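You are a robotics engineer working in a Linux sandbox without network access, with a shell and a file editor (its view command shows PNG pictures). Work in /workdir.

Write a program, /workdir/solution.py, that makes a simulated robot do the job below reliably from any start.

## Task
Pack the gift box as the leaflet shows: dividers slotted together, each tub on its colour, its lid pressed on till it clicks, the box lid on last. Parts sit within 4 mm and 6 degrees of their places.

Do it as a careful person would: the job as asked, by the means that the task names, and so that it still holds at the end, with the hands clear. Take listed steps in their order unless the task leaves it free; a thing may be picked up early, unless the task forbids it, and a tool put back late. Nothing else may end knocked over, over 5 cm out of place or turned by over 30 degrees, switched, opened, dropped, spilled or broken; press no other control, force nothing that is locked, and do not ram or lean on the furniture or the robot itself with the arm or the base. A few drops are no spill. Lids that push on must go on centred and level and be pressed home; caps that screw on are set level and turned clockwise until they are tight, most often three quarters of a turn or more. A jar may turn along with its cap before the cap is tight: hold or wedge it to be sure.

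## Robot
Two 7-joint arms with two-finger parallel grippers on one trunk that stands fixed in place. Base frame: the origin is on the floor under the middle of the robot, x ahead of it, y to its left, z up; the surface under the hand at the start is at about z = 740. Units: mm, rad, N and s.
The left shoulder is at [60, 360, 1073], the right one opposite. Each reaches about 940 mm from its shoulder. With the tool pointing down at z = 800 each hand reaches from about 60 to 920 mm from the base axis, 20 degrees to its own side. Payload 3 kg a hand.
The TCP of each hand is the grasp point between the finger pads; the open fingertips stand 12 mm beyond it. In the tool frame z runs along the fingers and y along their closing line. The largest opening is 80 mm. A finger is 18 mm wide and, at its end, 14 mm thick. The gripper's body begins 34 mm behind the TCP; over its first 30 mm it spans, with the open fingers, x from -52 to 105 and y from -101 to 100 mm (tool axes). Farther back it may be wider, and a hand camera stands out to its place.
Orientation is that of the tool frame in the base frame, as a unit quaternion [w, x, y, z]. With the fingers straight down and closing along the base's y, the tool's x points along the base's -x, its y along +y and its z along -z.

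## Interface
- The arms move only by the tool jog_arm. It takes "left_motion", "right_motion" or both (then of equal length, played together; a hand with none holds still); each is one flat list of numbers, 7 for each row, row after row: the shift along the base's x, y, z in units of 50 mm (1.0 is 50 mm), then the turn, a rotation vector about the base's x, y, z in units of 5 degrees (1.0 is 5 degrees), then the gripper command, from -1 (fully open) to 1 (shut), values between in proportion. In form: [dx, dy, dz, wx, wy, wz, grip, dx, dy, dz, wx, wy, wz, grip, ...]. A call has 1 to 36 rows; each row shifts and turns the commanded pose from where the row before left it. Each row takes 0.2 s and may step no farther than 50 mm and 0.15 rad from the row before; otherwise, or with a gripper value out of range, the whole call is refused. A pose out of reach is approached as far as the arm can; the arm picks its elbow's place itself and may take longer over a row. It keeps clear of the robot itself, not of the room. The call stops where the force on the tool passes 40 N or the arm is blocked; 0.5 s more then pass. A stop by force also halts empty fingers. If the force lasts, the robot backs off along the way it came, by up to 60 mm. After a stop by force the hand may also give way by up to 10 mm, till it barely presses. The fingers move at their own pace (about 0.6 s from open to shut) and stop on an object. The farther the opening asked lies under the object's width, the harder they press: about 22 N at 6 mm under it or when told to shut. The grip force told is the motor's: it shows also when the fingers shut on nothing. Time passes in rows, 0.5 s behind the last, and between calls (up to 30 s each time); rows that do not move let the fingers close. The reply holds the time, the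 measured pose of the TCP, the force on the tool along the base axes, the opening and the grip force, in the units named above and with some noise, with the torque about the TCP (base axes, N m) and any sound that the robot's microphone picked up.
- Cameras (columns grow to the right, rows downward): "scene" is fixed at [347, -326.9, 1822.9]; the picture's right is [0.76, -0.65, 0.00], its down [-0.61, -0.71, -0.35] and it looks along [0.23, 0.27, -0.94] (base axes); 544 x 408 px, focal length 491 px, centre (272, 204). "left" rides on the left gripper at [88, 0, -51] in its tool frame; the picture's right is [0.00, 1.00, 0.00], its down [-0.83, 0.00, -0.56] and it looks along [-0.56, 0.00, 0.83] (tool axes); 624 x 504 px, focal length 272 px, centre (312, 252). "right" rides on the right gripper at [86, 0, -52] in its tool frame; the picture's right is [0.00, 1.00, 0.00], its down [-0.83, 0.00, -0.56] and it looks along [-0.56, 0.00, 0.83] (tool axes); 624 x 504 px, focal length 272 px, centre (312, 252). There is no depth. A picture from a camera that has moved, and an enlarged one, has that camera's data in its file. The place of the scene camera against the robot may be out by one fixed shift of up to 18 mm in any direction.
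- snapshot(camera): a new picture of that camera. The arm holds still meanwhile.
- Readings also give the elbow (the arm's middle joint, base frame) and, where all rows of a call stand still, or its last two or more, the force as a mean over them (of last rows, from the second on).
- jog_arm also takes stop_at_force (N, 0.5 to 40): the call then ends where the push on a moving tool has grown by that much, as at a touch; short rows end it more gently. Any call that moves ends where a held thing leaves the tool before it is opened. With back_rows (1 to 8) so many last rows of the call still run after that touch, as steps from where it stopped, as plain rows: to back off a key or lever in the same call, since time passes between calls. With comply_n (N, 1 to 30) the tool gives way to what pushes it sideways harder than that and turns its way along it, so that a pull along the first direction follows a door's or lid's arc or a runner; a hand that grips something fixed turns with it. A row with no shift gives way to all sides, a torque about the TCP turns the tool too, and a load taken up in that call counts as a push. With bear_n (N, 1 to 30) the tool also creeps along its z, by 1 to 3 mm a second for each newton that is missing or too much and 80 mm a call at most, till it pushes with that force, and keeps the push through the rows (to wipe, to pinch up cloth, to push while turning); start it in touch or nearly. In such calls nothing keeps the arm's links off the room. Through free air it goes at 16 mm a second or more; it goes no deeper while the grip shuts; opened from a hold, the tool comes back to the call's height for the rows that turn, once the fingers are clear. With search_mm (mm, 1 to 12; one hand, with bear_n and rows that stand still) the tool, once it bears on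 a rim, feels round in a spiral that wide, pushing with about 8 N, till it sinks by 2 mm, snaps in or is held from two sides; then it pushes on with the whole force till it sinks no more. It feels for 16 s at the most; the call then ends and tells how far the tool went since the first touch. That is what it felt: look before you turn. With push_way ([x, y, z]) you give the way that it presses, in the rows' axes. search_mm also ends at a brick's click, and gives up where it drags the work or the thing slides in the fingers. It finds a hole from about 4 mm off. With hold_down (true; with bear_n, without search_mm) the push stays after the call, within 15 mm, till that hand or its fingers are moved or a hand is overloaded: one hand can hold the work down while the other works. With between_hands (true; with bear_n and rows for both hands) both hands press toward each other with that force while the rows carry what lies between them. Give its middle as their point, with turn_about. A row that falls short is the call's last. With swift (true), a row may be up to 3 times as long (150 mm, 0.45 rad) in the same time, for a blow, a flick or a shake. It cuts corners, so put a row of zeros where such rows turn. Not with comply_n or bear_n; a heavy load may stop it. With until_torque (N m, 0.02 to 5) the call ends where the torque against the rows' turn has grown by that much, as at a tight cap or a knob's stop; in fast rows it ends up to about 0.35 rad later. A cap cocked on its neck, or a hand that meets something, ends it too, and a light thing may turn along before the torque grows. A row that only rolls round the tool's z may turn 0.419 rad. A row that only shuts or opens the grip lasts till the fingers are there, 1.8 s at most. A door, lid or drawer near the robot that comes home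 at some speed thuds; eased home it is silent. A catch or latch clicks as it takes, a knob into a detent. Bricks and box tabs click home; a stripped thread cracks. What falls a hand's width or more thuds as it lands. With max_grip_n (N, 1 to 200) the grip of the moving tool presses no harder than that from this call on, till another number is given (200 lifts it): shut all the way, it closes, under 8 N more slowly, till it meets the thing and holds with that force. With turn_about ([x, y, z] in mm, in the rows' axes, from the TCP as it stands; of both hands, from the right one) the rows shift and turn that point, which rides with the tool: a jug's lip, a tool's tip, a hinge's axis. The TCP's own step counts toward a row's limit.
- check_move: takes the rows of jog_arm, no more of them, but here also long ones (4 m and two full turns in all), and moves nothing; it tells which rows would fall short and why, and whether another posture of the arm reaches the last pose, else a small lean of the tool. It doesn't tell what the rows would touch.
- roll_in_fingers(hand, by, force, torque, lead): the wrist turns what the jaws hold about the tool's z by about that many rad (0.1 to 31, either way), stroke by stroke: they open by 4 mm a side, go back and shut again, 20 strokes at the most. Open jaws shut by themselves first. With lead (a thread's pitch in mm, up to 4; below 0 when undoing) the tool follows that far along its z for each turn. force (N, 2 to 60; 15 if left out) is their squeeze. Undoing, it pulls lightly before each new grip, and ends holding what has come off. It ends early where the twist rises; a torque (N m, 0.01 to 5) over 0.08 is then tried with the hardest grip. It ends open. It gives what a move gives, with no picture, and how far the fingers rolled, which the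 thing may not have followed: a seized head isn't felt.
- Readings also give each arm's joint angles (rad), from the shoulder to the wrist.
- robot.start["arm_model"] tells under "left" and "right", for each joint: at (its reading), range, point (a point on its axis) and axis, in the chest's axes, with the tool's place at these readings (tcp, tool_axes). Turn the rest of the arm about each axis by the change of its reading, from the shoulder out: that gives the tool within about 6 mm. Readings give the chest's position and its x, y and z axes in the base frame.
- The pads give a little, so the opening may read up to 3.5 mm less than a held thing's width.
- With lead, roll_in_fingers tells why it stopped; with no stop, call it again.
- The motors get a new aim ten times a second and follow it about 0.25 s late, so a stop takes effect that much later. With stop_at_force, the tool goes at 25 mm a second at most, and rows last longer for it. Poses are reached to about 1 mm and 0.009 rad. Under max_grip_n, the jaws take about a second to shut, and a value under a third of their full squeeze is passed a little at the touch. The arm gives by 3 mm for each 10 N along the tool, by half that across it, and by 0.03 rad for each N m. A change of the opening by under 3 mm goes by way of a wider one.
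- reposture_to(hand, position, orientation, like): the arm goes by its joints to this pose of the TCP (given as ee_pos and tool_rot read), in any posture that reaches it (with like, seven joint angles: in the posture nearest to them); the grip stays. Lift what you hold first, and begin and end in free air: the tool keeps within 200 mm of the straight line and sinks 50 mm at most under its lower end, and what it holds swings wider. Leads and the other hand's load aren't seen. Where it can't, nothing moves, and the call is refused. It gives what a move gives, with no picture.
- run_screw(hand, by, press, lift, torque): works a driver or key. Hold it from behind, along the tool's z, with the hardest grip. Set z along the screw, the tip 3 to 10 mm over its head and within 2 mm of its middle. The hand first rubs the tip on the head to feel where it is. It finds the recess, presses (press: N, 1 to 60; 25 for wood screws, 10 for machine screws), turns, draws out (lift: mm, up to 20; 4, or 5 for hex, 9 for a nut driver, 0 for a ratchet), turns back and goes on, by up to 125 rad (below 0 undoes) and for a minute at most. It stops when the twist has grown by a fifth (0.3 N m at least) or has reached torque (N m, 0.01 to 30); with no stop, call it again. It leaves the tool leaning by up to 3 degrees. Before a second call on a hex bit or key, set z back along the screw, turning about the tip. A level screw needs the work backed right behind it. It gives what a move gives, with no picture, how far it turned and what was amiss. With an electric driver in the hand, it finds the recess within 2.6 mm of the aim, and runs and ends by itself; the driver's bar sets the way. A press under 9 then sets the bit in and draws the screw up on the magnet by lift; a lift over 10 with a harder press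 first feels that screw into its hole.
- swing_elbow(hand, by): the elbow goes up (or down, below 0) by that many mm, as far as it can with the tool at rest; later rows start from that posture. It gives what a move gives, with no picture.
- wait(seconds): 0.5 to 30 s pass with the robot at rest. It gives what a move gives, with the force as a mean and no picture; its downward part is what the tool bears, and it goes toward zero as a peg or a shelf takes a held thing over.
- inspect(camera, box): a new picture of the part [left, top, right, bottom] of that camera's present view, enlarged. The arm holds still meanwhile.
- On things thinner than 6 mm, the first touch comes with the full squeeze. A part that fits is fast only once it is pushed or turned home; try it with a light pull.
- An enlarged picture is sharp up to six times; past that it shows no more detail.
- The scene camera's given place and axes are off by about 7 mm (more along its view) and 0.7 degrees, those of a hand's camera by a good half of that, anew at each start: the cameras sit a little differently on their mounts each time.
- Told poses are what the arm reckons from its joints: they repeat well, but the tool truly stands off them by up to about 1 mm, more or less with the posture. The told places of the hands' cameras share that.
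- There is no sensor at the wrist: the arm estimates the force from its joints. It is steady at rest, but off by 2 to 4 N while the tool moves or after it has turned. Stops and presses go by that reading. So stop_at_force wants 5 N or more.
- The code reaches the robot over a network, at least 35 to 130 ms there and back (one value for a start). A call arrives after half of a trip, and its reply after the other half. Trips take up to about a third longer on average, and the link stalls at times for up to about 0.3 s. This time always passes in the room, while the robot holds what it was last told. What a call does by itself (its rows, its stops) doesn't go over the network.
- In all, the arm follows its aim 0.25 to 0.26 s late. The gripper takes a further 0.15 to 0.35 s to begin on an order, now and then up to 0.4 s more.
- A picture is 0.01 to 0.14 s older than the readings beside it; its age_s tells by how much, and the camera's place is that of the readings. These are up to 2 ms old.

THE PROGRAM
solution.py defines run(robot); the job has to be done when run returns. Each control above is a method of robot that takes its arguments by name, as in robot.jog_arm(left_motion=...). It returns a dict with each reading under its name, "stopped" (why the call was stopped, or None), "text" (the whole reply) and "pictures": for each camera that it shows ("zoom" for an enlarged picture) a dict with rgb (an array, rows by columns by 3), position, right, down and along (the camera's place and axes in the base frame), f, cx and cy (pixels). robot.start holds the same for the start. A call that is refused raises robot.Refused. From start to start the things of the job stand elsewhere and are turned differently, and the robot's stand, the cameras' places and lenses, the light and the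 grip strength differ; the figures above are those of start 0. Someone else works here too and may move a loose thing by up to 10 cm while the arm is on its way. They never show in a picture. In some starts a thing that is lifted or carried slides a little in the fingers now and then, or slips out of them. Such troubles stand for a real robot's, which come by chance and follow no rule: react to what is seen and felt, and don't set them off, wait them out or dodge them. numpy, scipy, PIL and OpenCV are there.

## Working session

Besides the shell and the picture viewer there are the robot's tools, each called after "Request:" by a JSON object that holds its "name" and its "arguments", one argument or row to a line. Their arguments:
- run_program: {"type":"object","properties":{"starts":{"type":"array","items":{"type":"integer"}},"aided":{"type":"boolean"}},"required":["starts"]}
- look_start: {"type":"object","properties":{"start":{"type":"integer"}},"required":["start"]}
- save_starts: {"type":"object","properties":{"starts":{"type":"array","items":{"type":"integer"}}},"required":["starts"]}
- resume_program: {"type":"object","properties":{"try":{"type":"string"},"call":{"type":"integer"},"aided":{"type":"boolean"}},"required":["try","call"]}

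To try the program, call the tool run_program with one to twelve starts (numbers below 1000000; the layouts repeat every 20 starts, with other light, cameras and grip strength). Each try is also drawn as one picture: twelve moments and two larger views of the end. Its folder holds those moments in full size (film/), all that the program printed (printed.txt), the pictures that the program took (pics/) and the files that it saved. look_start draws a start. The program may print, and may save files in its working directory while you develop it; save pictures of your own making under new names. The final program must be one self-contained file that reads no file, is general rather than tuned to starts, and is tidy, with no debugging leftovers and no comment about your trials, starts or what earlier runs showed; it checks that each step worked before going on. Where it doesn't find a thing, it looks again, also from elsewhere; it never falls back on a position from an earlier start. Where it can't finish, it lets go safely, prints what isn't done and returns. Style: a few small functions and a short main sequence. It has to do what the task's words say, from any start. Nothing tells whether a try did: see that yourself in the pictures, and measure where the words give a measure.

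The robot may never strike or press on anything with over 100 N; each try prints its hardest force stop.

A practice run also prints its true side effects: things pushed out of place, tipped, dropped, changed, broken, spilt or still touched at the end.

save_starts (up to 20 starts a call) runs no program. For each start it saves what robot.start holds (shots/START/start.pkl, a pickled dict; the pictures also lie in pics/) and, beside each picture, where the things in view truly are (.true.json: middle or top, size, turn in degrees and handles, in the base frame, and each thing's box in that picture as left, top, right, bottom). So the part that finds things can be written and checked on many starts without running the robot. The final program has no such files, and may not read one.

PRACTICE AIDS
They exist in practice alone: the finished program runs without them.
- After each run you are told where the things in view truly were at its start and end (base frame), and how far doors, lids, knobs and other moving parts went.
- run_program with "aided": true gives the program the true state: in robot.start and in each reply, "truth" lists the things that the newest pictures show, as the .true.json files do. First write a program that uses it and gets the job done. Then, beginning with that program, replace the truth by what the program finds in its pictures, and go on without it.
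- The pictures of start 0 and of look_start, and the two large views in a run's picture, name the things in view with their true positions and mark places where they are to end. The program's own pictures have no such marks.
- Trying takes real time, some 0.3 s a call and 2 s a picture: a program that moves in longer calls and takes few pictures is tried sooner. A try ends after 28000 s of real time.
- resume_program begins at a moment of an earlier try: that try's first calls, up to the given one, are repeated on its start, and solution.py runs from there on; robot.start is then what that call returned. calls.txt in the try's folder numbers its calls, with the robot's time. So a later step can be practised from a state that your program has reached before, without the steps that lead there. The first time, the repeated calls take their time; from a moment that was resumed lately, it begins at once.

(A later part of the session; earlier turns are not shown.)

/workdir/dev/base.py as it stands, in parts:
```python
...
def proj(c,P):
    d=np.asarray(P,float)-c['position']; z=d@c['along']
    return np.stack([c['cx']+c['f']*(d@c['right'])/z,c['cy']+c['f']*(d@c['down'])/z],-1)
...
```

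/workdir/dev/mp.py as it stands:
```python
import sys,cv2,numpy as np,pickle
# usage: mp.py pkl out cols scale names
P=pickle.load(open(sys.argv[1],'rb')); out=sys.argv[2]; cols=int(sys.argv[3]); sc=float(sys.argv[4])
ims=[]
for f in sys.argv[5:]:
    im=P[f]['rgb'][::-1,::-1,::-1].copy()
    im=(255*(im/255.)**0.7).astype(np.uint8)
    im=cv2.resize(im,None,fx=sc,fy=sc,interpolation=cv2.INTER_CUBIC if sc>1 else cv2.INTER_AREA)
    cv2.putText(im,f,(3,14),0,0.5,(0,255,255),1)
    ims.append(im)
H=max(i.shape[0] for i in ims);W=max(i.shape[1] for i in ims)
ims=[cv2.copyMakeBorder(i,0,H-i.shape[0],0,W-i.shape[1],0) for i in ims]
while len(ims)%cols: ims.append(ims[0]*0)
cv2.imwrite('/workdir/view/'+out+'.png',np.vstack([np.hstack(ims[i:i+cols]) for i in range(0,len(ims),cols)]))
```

Request:
{"name": "run_program", "arguments": {
  "starts": [0,1,2,3],
  "aided": true
}}

```text
start 0: the program ran to its end; ended at 49 s after 34 calls; force stops 0; side effects: none; picture: runs/010_start0/film.png
truly, at the start (base frame, mm): gift box middle [578.0, -20.0, 755.0], turned -90.0 degrees; long divider middle [714.0, 265.0, 761.0], turned -84.0 degrees; short divider middle [680.0, 262.0, 761.0], turned -84.0 degrees; short divider middle [646.0, 259.0, 761.0], turned -84.0 degrees; cashew tub middle [466.0, 260.0, 765.0], turned -85.0 degrees; almond tub middle [437.0, -82.0, 761.0], turned 24.0 degrees; pistachio tub middle [539.0, 343.0, 765.0], turned -45.0 degrees; raisin tub middle [541.0, 172.0, 765.0], turned -76.0 degrees; date tub middle [454.0, 338.0, 765.0], turned -99.0 degrees; walnut tub middle [433.0, 25.0, 761.0], turned 58.0 degrees; gift box lid middle [728.0, -320.0, 767.0], turned -100.0 degrees; tub lid middle [553.0, -203.0, 750.0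], turned 68.0 degrees; tub lid middle [557.0, -289.0, 750.0], turned 95.0 degrees; tub lid middle [563.0, -365.0, 750.0], turned 95.0 degrees; tub lid middle [477.0, -295.0, 750.0], turned 95.0 degrees; tub lid middle [483.0, -371.0, 750.0], turned 95.0 degrees
truly, at the end (base frame, mm): gift box middle [578.0, -20.0, 755.0], turned -90.0 degrees; long divider middle [714.0, 265.0, 761.0], turned -84.0 degrees; short divider middle [680.0, 262.0, 761.0], turned -84.0 degrees; short divider middle [646.0, 259.0, 761.0], turned -84.0 degrees; cashew tub middle [466.0, 260.0, 765.0], turned -85.0 degrees; almond tub middle [437.0, -82.0, 761.0], turned 24.0 degrees; pistachio tub middle [539.0, 343.0, 765.0], turned -45.0 degrees; raisin tub middle [541.0, 172.0, 765.0], turned -76.0 degrees; date tub middle [454.0, 338.0, 765.0], turned -99.0 degrees; walnut tub middle [433.0, 25.0, 761.0], turned 58.0 degrees; gift box lid middle [728.0, -320.0, 767.0], turned -100.0 degrees; tub lid middle [553.0, -203.0, 750.0], turned 68.0 degrees; tub lid middle [557.0, -289.0, 750.0], turned 95.0 degrees; tub lid middle [563.0, -365.0, 750.0], turned 95.0 degrees; tub lid middle [456.0, -209.0, 750.0], turned -99.0 degrees; tub lid middle [477.0, -295.0, 750.0], turned 95.0 degrees

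start 1: the program ran to its end; ended at 47 s after 34 calls; force stops 0; side effects: none; picture: runs/010_start1/film.png
truly, at the start (base frame, mm): gift box middle [557.0, -15.0, 755.0], turned -84.0 degrees; long divider middle [713.0, 262.0, 761.0], turned -89.0 degrees; short divider middle [679.0, 261.0, 761.0], turned -89.0 degrees; short divider middle [645.0, 261.0, 761.0], turned -89.0 degrees; cashew tub middle [473.0, 250.0, 765.0], turned -90.0 degrees; almond tub middle [422.0, 5.0, 761.0], turned -49.0 degrees; pistachio tub middle [553.0, 326.0, 765.0], turned -50.0 degrees; raisin tub middle [500.0, 165.0, 765.0], turned 176.0 degrees; date tub middle [553.0, 250.0, 765.0], turned -10.0 degrees; walnut tub middle [451.0, 401.0, 761.0], turned -73.0 degrees; gift box lid middle [705.0, -320.0, 767.0], turned -90.0 degrees; tub lid middle [552.0, -213.0, 750.0], turned 90.0 degrees; tub lid middle [552.0, -289.0, 750.0], turned 90.0 degrees; tub lid middle [552.0, -365.0, 750.0], turned 90.0 degrees; tub lid middle [472.0, -214.0, 750.0], turned 90.0 degrees; tub lid middle [472.0, -290.0, 750.0], turned 90.0 degrees
truly, at the end (base frame, mm): gift box middle [557.0, -15.0, 755.0], turned -84.0 degrees; long divider middle [713.0, 262.0, 761.0], turned -89.0 degrees; short divider middle [679.0, 261.0, 761.0], turned -89.0 degrees; short divider middle [645.0, 261.0, 761.0], turned -89.0 degrees; cashew tub middle [473.0, 250.0, 765.0], turned -90.0 degrees; almond tub middle [422.0, 5.0, 761.0], turned -49.0 degrees; pistachio tub middle [553.0, 326.0, 765.0], turned -50.0 degrees; raisin tub middle [500.0, 165.0, 765.0], turned 176.0 degrees; date tub middle [553.0, 250.0, 765.0], turned -10.0 degrees; walnut tub middle [451.0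, 401.0, 761.0], turned -73.0 degrees; gift box lid middle [705.0, -320.0, 767.0], turned -90.0 degrees; tub lid middle [552.0, -213.0, 750.0], turned 90.0 degrees; tub lid middle [552.0, -289.0, 750.0], turned 90.0 degrees; tub lid middle [552.0, -365.0, 750.0], turned 90.0 degrees; tub lid middle [472.0, -214.0, 750.0], turned 90.0 degrees; tub lid middle [472.0, -290.0, 750.0], turned 90.0 degrees

start 2: the program ran to its end; ended at 46 s after 34 calls; force stops 0; side effects: none; picture: runs/010_start2/film.png
truly, at the start (base frame, mm): gift box middle [618.0, -12.0, 755.0], turned -91.0 degrees; long divider middle [767.0, 250.0, 761.0], turned -90.0 degrees; short divider middle [733.0, 250.0, 761.0], turned -90.0 degrees; short divider middle [699.0, 250.0, 761.0], turned -90.0 degrees; cashew tub middle [491.0, -42.0, 761.0], turned 114.0 degrees; almond tub middle [538.0, 457.0, 761.0], turned 131.0 degrees; pistachio tub middle [544.0, 158.0, 765.0], turned 11.0 degrees; raisin tub middle [509.0, 239.0, 765.0], turned -163.0 degrees; date tub middle [500.0, 82.0, 761.0], turned -86.0 degrees; walnut tub middle [561.0, 334.0, 765.0], turned -24.0 degrees; gift box lid middle [772.0, -325.0, 767.0], turned -101.0 degrees; tub lid middle [599.0, -214.0, 750.0], turned 91.0 degrees; tub lid middle [600.0, -290.0, 750.0], turned 91.0 degrees; tub lid middle [601.0, -366.0, 750.0], turned 91.0 degrees; tub lid middle [519.0, -216.0, 750.0], turned 91.0 degrees; tub lid middle [520.0, -292.0, 750.0], turned 91.0 degrees
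truly, at the end (base frame, mm): gift box middle [618.0, -12.0, 755.0], turned -91.0 degrees; long divider middle [767.0, 250.0, 761.0], turned -90.0 degrees; short divider middle [733.0, 250.0, 761.0], turned -90.0 degrees; short divider middle [699.0, 250.0, 761.0], turned -90.0 degrees; cashew tub middle [491.0, -42.0, 761.0], turned 114.0 degrees; almond tub middle [538.0, 457.0, 761.0], turned 131.0 degrees; pistachio tub middle [544.0, 158.0, 765.0], turned 11.0 degrees; raisin tub middle [509.0, 239.0, 765.0], turned -163.0 degrees; date tub middle [500.0, 82.0, 761.0], turned -86.0 degrees; walnut tub middle [561.0, 334.0, 765.0], turned -24.0 degrees; gift box lid middle [772.0, -325.0, 767.0], turned -101.0 degrees; tub lid middle [599.0, -214.0, 750.0], turned 91.0 degrees; tub lid middle [600.0, -290.0, 750.0], turned 91.0 degrees; tub lid middle [601.0, -366.0, 750.0], turned 91.0 degrees; tub lid middle [519.0, -216.0, 750.0], turned 91.0 degrees; tub lid middle [520.0, -292.0, 750.0], turned 91.0 degrees

start 3: the program ran to its end; ended at 45 s after 34 calls; force stops 0; side effects: none; picture: runs/010_start3/film.png
truly, at the start (base frame, mm): gift box middle [655.0, -80.0, 755.0], turned -83.0 degrees; long divider middle [817.0, 200.0, 761.0], turned -90.0 degrees; short divider middle [783.0, 200.0, 761.0], turned -90.0 degrees; short divider middle [749.0, 200.0, 761.0], turned -90.0 degrees; cashew tub middle [570.0, 242.0, 765.0], turned 20.0 degrees; almond tub middle [682.0, 176.0, 765.0], turned -161.0 degrees; pistachio tub middle [677.0, 264.0, 765.0], turned -72.0 degrees; raisin tub middle [590.0, 102.0, 765.0], turned -29.0 degrees; date tub middle [523.0, -35.0, 761.0], turned 103.0 degrees; walnut tub middle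 [647.0, 364.0, 761.0], turned 153.0 degrees; gift box lid middle [834.0, -367.0, 767.0], turned -97.0 degrees; tub lid middle [653.0, -264.0, 750.0], turned 90.0 degrees; tub lid middle [653.0, -340.0, 750.0], turned 90.0 degrees; tub lid middle [653.0, -416.0, 750.0], turned 90.0 degrees; tub lid middle [573.0, -264.0, 750.0], turned 90.0 degrees; tub lid middle [573.0, -340.0, 750.0], turned 90.0 degrees
truly, at the end (base frame, mm): gift box middle [655.0, -80.0, 755.0], turned -83.0 degrees; long divider middle [817.0, 200.0, 761.0], turned -90.0 degrees; short divider middle [783.0, 200.0, 761.0], turned -90.0 degrees; short divider middle [749.0, 200.0, 761.0], turned -90.0 degrees; cashew tub middle [570.0, 242.0, 765.0], turned 20.0 degrees; almond tub middle [682.0, 176.0, 765.0], turned -161.0 degrees; pistachio tub middle [677.0, 264.0, 765.0], turned -72.0 degrees; raisin tub middle [590.0, 102.0, 765.0], turned -29.0 degrees; date tub middle [523.0, -35.0, 761.0], turned 103.0 degrees; walnut tub middle [647.0, 364.0, 761.0], turned 153.0 degrees; gift box lid middle [834.0, -367.0, 767.0], turned -97.0 degrees; tub lid middle [653.0, -264.0, 750.0], turned 90.0 degrees; tub lid middle [653.0, -340.0, 750.0], turned 90.0 degrees; tub lid middle [653.0, -416.0, 750.0], turned 90.0 degrees; tub lid middle [573.0, -264.0, 750.0], turned 90.0 degrees; tub lid middle [573.0, -340.0, 750.0], turned 90.0 degrees
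```

```bash
cd /workdir; python3 - <<'E'
import pickle
P={}
for s in range(4):
    for k,v in pickle.load(open(f'runs/010_start{s}/data.pkl','rb')).items(): P[f'{k}_{s}']=v
pickle.dump(P,open('dev/data.pkl','wb'))
E
python3 dev/mp.py dev/data.pkl a 3 0.9 sl_1 sr_3 leftbox1_2 rightbox1_3 rack_2 rack_hover_2
```

```text
(no output)
```

View /workdir/view/a.png

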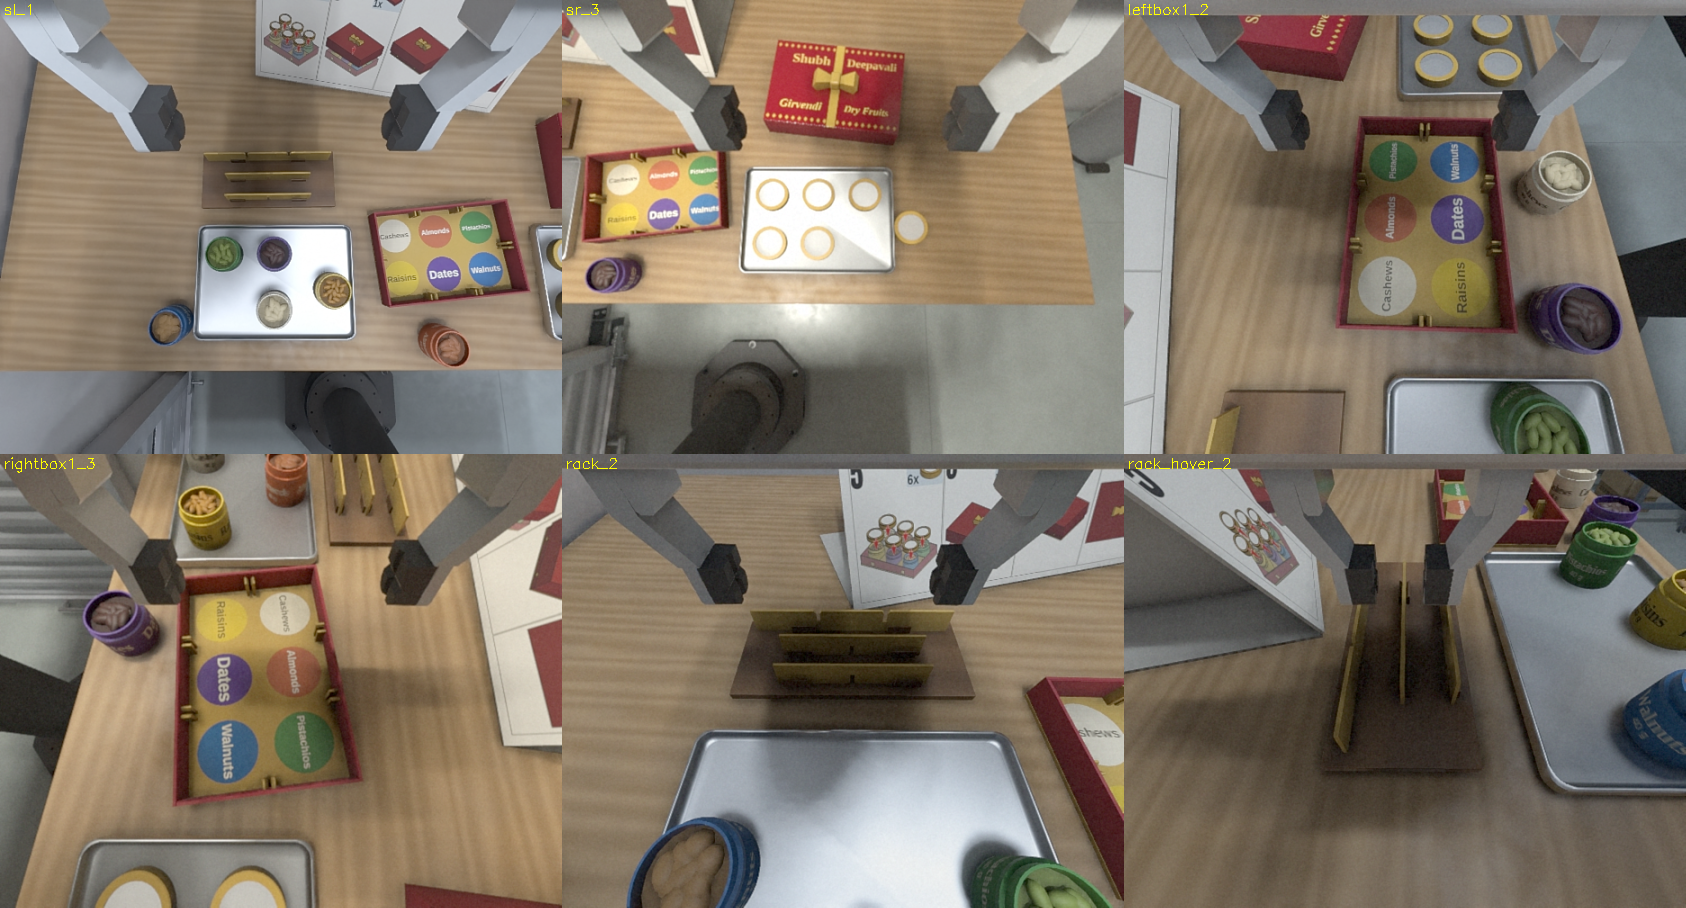

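```bash
cd /workdir; mkdir -p src; cat > src/a_geometry.py <<'E'
"""Packs the gift box: dividers, tubs, tub lids and the box lid, in the leaflet's order.

Every part is found in the hand cameras' pictures by fitting its outline.  A pose is a 4x4
matrix in the base frame; lengths are in mm and angles in degrees.
"""
from dataclasses import dataclass, replace

import cv2
import numpy as np
from scipy.ndimage import gaussian_filter1d
from scipy.optimize import least_squares, linear_sum_assignment
from scipy.spatial.transform import Rotation

# ---------------------------------------------------------------- poses

TABLE = 740.0


def shift(x=0.0, y=0.0, z=0.0):
    pose = np.eye(4)
    pose[:3, 3] = x, y, z
    return pose


def turn(x=0.0, y=0.0, z=0.0):
    pose = np.eye(4)
    pose[:3, :3] = Rotation.from_rotvec([x, y, z], degrees=True).as_matrix()
    return pose


def step(six):
    return shift(*six[:3]) @ turn(*six[3:])


def apply(pose, points):
    return np.asarray(points, float) @ pose[:3, :3].T + pose[:3, 3]


def where(pose):
    return pose[:3, 3]


def heading(pose):
    return np.degrees(np.arctan2(pose[1, 0], pose[0, 0]))


def tilt(pose):
    return np.degrees(np.arccos(np.clip(pose[2, 2], -1, 1)))


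def gap(a, b):
    """Level distance between two poses."""
    return np.linalg.norm(where(a)[:2] - where(b)[:2])


def tool_at(point, yaw=0.0, pitch=0.0):
    """Fingers down; the camera looks towards yaw, more steeply the greater the pitch."""
    return shift(*point) @ turn(z=yaw) @ turn(y=180 + pitch)


E
cat > src/b_parts.py <<'E'
# ---------------------------------------------------------------- the parts

# Colours are (log red/green, log green/blue), which shade hardly changes.
WOOD, RED, GOLD, STEEL = (0.27, 0.36), (1.35, -0.35), (0.22, 0.90), (-0.03, -0.05)
TUB_COLOURS = {"pistachio": (-0.75, 0.65), "walnut": (-0.70, -0.40), "almond": (0.80, 0.40),
               "date": (0.45, -0.95), "cashew": (0.04, 0.14), "raisin": (0.17, 1.55)}
FLOOR = 4.0                 # height of the box floor, and of the trays' floors
CELLS = [(x, y) for y in (-68.5, 0.0, 68.5) for x in (34.3, -34.3)]


def ring(radius, z, x=0.0, y=0.0):
    angles = np.linspace(0, 2 * np.pi, 48, endpoint=False)
    return np.c_[x + radius * np.cos(angles), y + radius * np.sin(angles), np.full(48, z)]


def block(x, y, z):
    return np.array([(a, b, c) for a in x for b in y for c in z], float)


@dataclass(frozen=True, eq=False)
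class Shape:
    """A thing as convex pieces (corner points, colour); its origin is under its middle."""
    name: str
    pieces: tuple
    band: float = 0.0       # if hollow: how far the colour reaches in from the outline
    round: bool = False

    @property
    def points(self):
        return self.pieces[0][0]

    @property
    def height(self):
        return self.points[:, 2].max()


def tub_shape(name):
    body = np.vstack([ring(26, 0.5), ring(26, 33.5), ring(23.5, 42)])
    return Shape(name + " tub", ((body, TUB_COLOURS[name]),), band=9, round=True)


def divider_shape(name, length):
    return Shape(name + " divider", ((block((-length / 2, length / 2), (-1, 1), (0, 26)), GOLD),))


BOX = Shape("box", ((block((-71, 71), (-105, 105), (FLOOR, 30)), RED),), band=5)
BOX_LID = Shape("box lid", ((block((-76, 76), (-110, 110), (0, 38)), RED),))
LONG, SHORT = divider_shape("long", 202), divider_shape("short", 134)
TUBS = {name: tub_shape(name) for name in TUB_COLOURS}
LID = Shape("tub lid", ((np.vstack([ring(27, 0), ring(27, 10.3), ring(26, 11.3)]), GOLD),
                        (ring(20.5, 11), STEEL)), band=7, round=True)
TRAY = Shape("tray", ((np.vstack([ring(14, z, x, y) for x in (-73.5, 73.5) for y in (-108.5, 108.5)
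                                  for z in (2, 12)]), STEEL),))


E
cat > src/c_vision.py <<'E'
# ---------------------------------------------------------------- seeing


def chroma(rgb):
    logs = np.log(rgb + 6.0)
    return np.stack([logs[..., 0] - logs[..., 1], logs[..., 1] - logs[..., 2]], -1)


class View:
    """A picture with its camera's pose and a mask of what the robot's own hand hides."""

    def __init__(self, picture, mount, cast=0.0):
        self.told = shift(*picture["position"])
        axes = np.c_[picture["right"], picture["down"], picture["along"]]
        self.told[:3, :3] = Rotation.from_matrix(axes).as_matrix()
        self.camera = self.told @ mount
        self.f, self.centre = picture["f"], np.array([picture["cx"], picture["cy"]]) - 0.5
        self.rgb = cv2.GaussianBlur(picture["rgb"].astype(np.float32), (0, 0), 0.7)
        self.cast = cast
        self.clear = np.ones(self.rgb.shape[:2], np.float32)

    def project(self, points):
        local = (points - where(self.camera)) @ self.camera[:3, :3]
        return self.centre + self.f * local[..., :2] / np.maximum(local[..., 2:], 1.0)

    def hide(self, points):
        hull = cv2.convexHull(np.clip(self.project(points), -9000, 9000).astype(np.int32))
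        cv2.fillConvexPoly(self.clear, hull, 0.0)

    def read(self, pixels):
        """Colours at a 2-D array of pixels, and whether each is in plain view."""
        pixels = pixels.astype(np.float32)
        rgb = cv2.remap(self.rgb, pixels, None, cv2.INTER_LINEAR, borderMode=cv2.BORDER_REPLICATE)
        return rgb, cv2.remap(self.clear, pixels, None, cv2.INTER_NEAREST) > 0

    def colours(self, points):
        rgb, seen = self.read(self.project(points))
        return chroma(rgb) - self.cast, seen

    def scale(self, pose):
        """Pixels to a millimetre at this pose."""
        return self.f / max((where(pose) - where(self.camera)) @ self.camera[:3, 2], 20.0)


def outline(view, pose, corners):
    """Points on a convex piece's outline (its own frame), with the outward normals in the picture."""
    pixels = view.project(apply(pose, corners))
    first = cv2.convexHull(pixels.astype(np.float32), returnPoints=False)[:, 0]
    second = np.roll(first, -1)
    along = pixels[second] - pixels[first]
    length = np.linalg.norm(along, axis=1)
    counts = np.maximum(1, np.round(120 * length ** 0.6 / np.sum(length ** 0.6))).astype(int)
    side = np.repeat(np.arange(len(first)), counts)
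    share = np.concatenate([(np.arange(n) + 0.5) / n for n in counts])[:, None]
    normals = np.c_[along[:, 1], -along[:, 0]] / np.maximum(length, 1e-6)[:, None]
    return corners[first][side] * (1 - share) + corners[second][side] * share, normals[side]


def edges(view, pose, piece, reach):
    """Looks up to reach pixels across a piece's outline for the edge where its colour ends."""
    points, normals = outline(view, pose, piece[0])
    offsets = np.arange(-reach - 4, reach + 4.1, 0.5)
    pixels = view.project(apply(pose, points))[:, None] + offsets[:, None] * normals[:, None]
    rgb, seen = view.read(pixels)
    unlike = gaussian_filter1d(np.linalg.norm(chroma(rgb) - view.cast - piece[1], axis=2), 1.5, axis=1)
    rise = (unlike[:, 12:] - unlike[:, :-12]) / (0.25 + unlike[:, :-12])
    slope = np.linalg.norm(gaussian_filter1d(rgb, 1.2, axis=1, order=1), axis=2)[:, 6:-6]
    slope /= 20 + gaussian_filter1d(rgb.mean(2), 6, axis=1)[:, 6:-6]
    strength = slope * np.clip(rise + 0.1, 0, 1)
    best = 1 + np.argmax((strength * np.exp(-0.7 * (offsets[6:-6] / reach) ** 2))[:, 1:-1], axis=1)
    rows = np.arange(len(best))
    before, peak, after = (strength[rows, best + i] for i in (-1, 0, 1))
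    nudge = np.clip((after - before) / np.maximum(2 * peak - before - after, 1e-6) / 4, -0.25, 0.25)
    found = pixels[rows, best + 6] + nudge[:, None] * normals
    weight = np.clip(peak / 0.02, 0, 1) * (peak >= np.maximum(before, after))
    visible = seen[rows, best + 2] & seen[rows, best + 10]
    return points[visible], normals[visible], found[visible], weight[visible], len(points)


def fit(view, shape, pose, freedom, doubt=8.0):
    """Refines a pose, good to doubt mm, by the shape's edges.

    freedom: how far it may be off along and about its own axes.  Returns the pose and its
    match, the share of the outline that lies on edges."""
    start, six, freedom = pose, np.zeros(6), np.maximum(freedom, 1e-4)
    for reach in np.geomspace(max(doubt * view.scale(pose), 3), 3, 6).round():
        measured = [edges(view, pose, piece, reach) for piece in shape.pieces]
        points, normals, found, weight = (np.concatenate(m) for m in list(zip(*measured))[:4])
        if len(points) < 12:
            return start, 0.0

        def misses(six):
            return np.sum((view.project(apply(start @ step(six), points)) - found) * normals, 1)

        for softness in (reach / 2, reach / 3, reach / 4):
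            miss = misses(six)
            slopes = np.stack([(misses(six + d) - miss) / 0.01 for d in 0.01 * np.eye(6)], 1) * freedom
            trust = weight / (1 + (miss / softness) ** 2) ** 2 / softness ** 2 / 4
            six -= freedom * np.linalg.solve(slopes.T * trust @ slopes + np.eye(6),
                                             slopes.T * trust @ miss + six / freedom)
        pose = start @ step(six)
    slack = 1.0 + 0.3 * view.scale(pose)
    expected = max(len(points), 0.5 * sum(m[4] for m in measured))
    return pose, float(np.sum(weight * (np.abs(misses(six)) < slack)) / expected)


def stencil(shape, yaw, cell):
    """Seen from above: positive where the shape's colour is, negative where it is not."""
    outer = apply(turn(z=yaw), shape.points)[:, 1::-1] / cell
    half = int(np.linalg.norm(outer, axis=1).max() + 24 / cell)
    inside = np.zeros((2 * half + 1,) * 2, np.uint8)
    cv2.fillConvexPoly(inside, cv2.convexHull(np.round(outer + half).astype(np.int32)), 1)
    depth = cell * (cv2.distanceTransform(inside, cv2.DIST_L2, 5) - cv2.distanceTransform(1 - inside, cv2.DIST_L2, 5))
    coloured = (depth > -3) & (depth <= (shape.band or 25))
    plain = (depth < -9) & (depth > -20)
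    if shape.band and not shape.name.endswith(" tub"):
        plain |= (depth > shape.band + 5) & (depth < shape.band + 25)
    return (coloured / coloured.sum() - plain / plain.sum()).astype(np.float32)


def candidates(view, shape, level, region, yaws, count):
    """The poses within a region (x0, x1, y0, y1) where the shape's colour best fills its stencil."""
    cell, border = 2.0, np.abs(shape.points[:, :2]).max() + 30
    xs, ys = np.arange(region[0] - border, region[1] + border, cell), np.arange(region[2] - border, region[3] + border, cell)
    grid = np.stack(np.meshgrid(xs, ys, [level + 0.6 * shape.height], indexing="ij"), -1)[:, :, 0]
    colours, seen = view.colours(grid)
    colour = np.array(shape.pieces[0][1])
    width = 0.55 * min(np.linalg.norm(colour - WOOD), 1.0)
    likeness = (np.exp(-np.sum((colours - colour) ** 2, 2) / width ** 2) * seen).astype(np.float32)
    scores = np.stack([cv2.filter2D(likeness, -1, stencil(shape, yaw, cell)) for yaw in yaws])
    edge = int(border / cell)
    best, found = scores.max(0)[edge:-edge, edge:-edge].copy(), []
    for _ in range(count):
        i, j = np.unravel_index(best.argmax(), best.shape)
        if best[i, j] < 0.02:
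            break
        yaw = yaws[scores[:, i + edge, j + edge].argmax()]
        found.append(shift(xs[i + edge], ys[j + edge], level) @ turn(z=yaw))
        cv2.circle(best, (int(j), int(i)), 10, -1.0, -1)
    return found


E
cat > dev/t.py <<'E'
import glob,pickle,sys,time
exec(''.join(open(f).read() for f in sorted(glob.glob('/workdir/src/*.py')) if f.split('/')[-1][0] in LOAD))
np.set_printoptions(precision=2,suppress=True,linewidth=170)
def draw(view,items,out=None,sc=1.5):
    im=cv2.resize((255*(view.rgb[...,::-1]/255)**.7*(0.6+0.4*view.clear[...,None])).astype(np.uint8),None,fx=sc,fy=sc,interpolation=cv2.INTER_CUBIC)
    for shape,pose in items:
        for pc in shape.pieces:
            p,n=outline(view,pose,pc[0])
            for u in view.project(apply(pose,p)):
                if np.abs(u).max()<5000: cv2.circle(im,tuple(int(x) for x in ((u+.5)*sc-.5)*16),12,(0,255,0),-1,cv2.LINE_AA,4)
    return np.ascontiguousarray(im[::-1,::-1])
def save(ims,cols,out='a'):
    ims=list(ims)
    while len(ims)%cols: ims.append(ims[0]*0)
    cv2.imwrite(f'/workdir/view/{out}.png',np.vstack([np.hstack(ims[i:i+cols]) for i in range(0,len(ims),cols)]))
def truth(c,name):
    return [t for t in c['truth'] if t['name']==name]
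E
cat > dev/t1.py <<'E'
LOAD='abc'; exec(open('/workdir/dev/t.py').read())
P=pickle.load(open('dev/data.pkl','rb'))
order=['pistachio','walnut','almond','date','cashew','raisin']
SP=Shape('spots',BOX.pieces+tuple((ring(27,FLOOR,*c),TUB_COLOURS[n]) for c,n in zip(CELLS,order)))
ims=[];M={}
for s in range(4):
  for h in('left','right'):
    views=[];poses=[]
    for k in ['s'+h[0]]+[f'{h}box{i}' for i in range(3)]:
        c=P[f'{k}_{s}']; v=View(c,np.eye(4)); t0=time.time()
        cs=candidates(v,BOX,TABLE,(400,800,-250,200),np.arange(-30,31,5),2)
        p,m=fit(v,BOX,cs[0],[10,10,8,0.5,.5,5],12)
        p,m2=fit(v,SP,p,[10,10,8,1,1,5],6)
        #print(s,k,where(cs[0]),where(p),round(heading(p),1),round(m,2),round(m2,2),round(time.time()-t0,2))
        if m2>.5 and k[0]!='s': views.append(v);poses.append(p)
    pts=np.vstack([BOX.points,[(*c,FLOOR) for c in CELLS]])
    for free in (1,0):
        def res(x):
            box=shift(x[6],x[7],TABLE+free*x[9])@turn(z=x[8]); r=[]
            for v,p in zip(views,poses):
                r.append(v.project(apply(v.told@np.linalg.inv(v.told@step(x[:6]))@box,pts))-v.project(apply(p,pts)))
            return np.ravel(r)
        r=least_squares(res,np.r_[np.zeros(6),where(poses[0])[:2],0,0])
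        print(s,h,len(views),r.x,'rms',np.sqrt(np.mean(r.fun**2)).round(2),truth(c,'gift box')[0]['centre'],truth(c,'gift box')[0]['yaw']+90)
    M[s,h]=step(r.x[:6])
pickle.dump(M,open('dev/mounts.pkl','wb'))
E
python3 dev/t1.py
```

```text
0 left 3 [  0.41   7.37   9.6   -0.34   0.27  -0.21 578.21 -20.16   0.01  -0.06] rms 0.1 [578.0, -20.0, 755.0] 0.0
0 left 3 [  0.42   7.38   9.55  -0.34   0.26  -0.21 578.2  -20.16   0.01   0.  ] rms 0.1 [578.0, -20.0, 755.0] 0.0
0 right 3 [  3.24   1.04 -10.41   0.21  -0.31   0.21 578.28 -19.99  -0.22  -2.22] rms 0.11 [578.0, -20.0, 755.0] 0.0
0 right 3 [  2.67   1.33 -12.19   0.06  -0.14   0.05 578.1  -19.86  -0.02   0.  ] rms 0.19 [578.0, -20.0, 755.0] 0.0
1 left 3 [  0.85   0.97   4.56   0.07   0.09  -0.06 556.29 -15.15   6.18  -2.07] rms 0.13 [557.0, -15.0, 755.0] 6.0
1 left 3 [  1.32   1.23   2.92  -0.08  -0.07   0.08 556.13 -15.29   5.99   0.  ] rms 0.21 [557.0, -15.0, 755.0] 6.0
1 right 3 [ -3.01  -0.56   5.14  -0.15  -0.53   0.51 556.72 -14.33   5.57  -2.52] rms 0.13 [557.0, -15.0, 755.0] 6.0
1 right 3 [ -3.64  -0.08   3.12  -0.31  -0.33   0.32 556.51 -14.18   5.81   0.  ] rms 0.23 [557.0, -15.0, 755.0] 6.0
2 left 3 [ -2.13  -2.31  -3.67  -0.31   0.18  -0.41 617.79 -11.85  -1.02  -2.54] rms 0.1 [618.0, -12.0, 755.0] -1.0
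2 left 3 [ -1.44  -1.94  -5.69  -0.48  -0.03  -0.21 617.59 -11.97  -1.26   0.  ] rms 0.22 [618.0, -12.0, 755.0] -1.0
2 right 3 [  0.81   0.08  -6.48   0.41  -0.63  -0.16 617.67 -12.04  -1.28  -2.22] rms 0.16 [618.0, -12.0, 755.0] -1.0
2 right 3 [  0.24   0.39  -8.23   0.26  -0.45  -0.32 617.5  -11.92  -1.07   0.  ] rms 0.23 [618.0, -12.0, 755.0] -1.0
3 left 3 [ -1.94   2.13   0.15  -0.24   0.02   0.04 654.94 -80.5    7.12  -0.46] rms 0.1 [655.0, -80.0, 755.0] 7.0
3 left 3 [ -1.83   2.18  -0.21  -0.28  -0.02   0.08 654.91 -80.52   7.07   0.  ] rms 0.11 [655.0, -80.0, 755.0] 7.0
3 right 3 [  1.32   0.7    4.6   -0.07  -0.22  -0.04 654.72 -80.28   6.93  -2.25] rms 0.15 [655.0, -80.0, 755.0] 7.0
3 right 3 [  0.74   1.06   2.78  -0.21  -0.04  -0.2  654.53 -80.17   7.14   0.  ] rms 0.23 [655.0, -80.0, 755.0] 7.0
```

```bash
cd /workdir; cat > dev/t2.py <<'E'
LOAD='abc'; exec(open('/workdir/dev/t.py').read())
P=pickle.load(open('dev/data.pkl','rb')); M=pickle.load(open('dev/mounts.pkl','rb'))
order=['pistachio','walnut','almond','date','cashew','raisin']
SP=Shape('spots',BOX.pieces+tuple((ring(27,FLOOR,*c),TUB_COLOURS[n]) for c,n in zip(CELLS,order)))
obs=[];x0=[0,0,0,0,0,0,0,0]
for s in range(4):
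  for h in('left','right'):
    for k in ['s'+h[0]]+[f'{h}box{i}' for i in range(3)]:
        c=P[f'{k}_{s}']; v=View(c,M[s,h]); t=truth(P[f'{h}box0_{s}'],'gift box')[0]
        p0=shift(*t['centre'][:2],740)@turn(z=t['yaw']+90)
        p,m=fit(v,SP,p0,[3,3,3,1,1,1],3)
        E=[edges(v,p,pc,3) for pc in SP.pieces]
        obs.append((s*2+(h=='right'),View(c,np.eye(4)),E,M[s,h]))
    x0+=[0]*6+[*where(p0)[:2],heading(p0)]
def res(x,part=False):
    r=[]
    for i,v,E,m in obs:
        q=x[8+9*i:17+9*i]; v.camera=v.told@m@step(q[:6]); box=shift(q[6],q[7],740)@turn(z=q[8])
        for j,(p,n,f,w,_) in enumerate(E):
            p=p.copy()
            if j==0:
                p[:,0]*=1+x[0]/71; p[:,1]*=1+x[1]/105; p[:,2]+=x[2]+(x[3]-x[2])*(p[:,2]-4)/26
            else:
                c=np.array(CELLS[j-1]); p[:,:2]=(p[:,:2]-c)*(1+x[7]/27)+c+np.sign(c)*x[4:6]; p[:,2]+=x[6]
            r.append(w*np.sum((v.project(apply(box,p))-f)*n,1))
    return np.concatenate(r)
r=least_squares(res,np.array(x0,float),loss='cauchy',f_scale=.3,diff_step=None,x_scale='jac',max_nfev=15)
print('hx hy zlo zhi px py zdisc r',r.x[:8],np.median(np.abs(r.fun)))
print(r.x[8:].reshape(-1,9))
E
python3 dev/t2.py
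```

```text
hx hy zlo zhi px py zdisc r [-0.05  0.06 -1.32 -1.27 -0.25 -0.42 -0.76 -0.08] 0.13019280300002373
[[ -0.38   0.2    1.64   0.14   0.12  -0.05 578.35 -20.12   0.08]
 [  0.11   0.55   1.71   0.2   -0.05  -0.07 578.29 -20.02   0.02]
 [  0.21   0.4    1.76   0.18  -0.02   0.13 556.35 -15.18   5.85]
 [ -0.43   0.24   1.65   0.14   0.08  -0.03 556.68 -14.28   5.85]
 [ -1.71   0.37   1.81   0.17   0.4    0.   617.76 -11.93  -1.16]
 [  0.09  -0.05   1.5    0.06  -0.03   0.08 617.63 -12.01  -1.17]
 [ -0.35   0.31   1.65   0.16   0.11  -0.01 655.08 -80.47   7.11]
 [  0.    -0.4    1.51  -0.01  -0.02   0.1  654.66 -80.22   7.03]]
```

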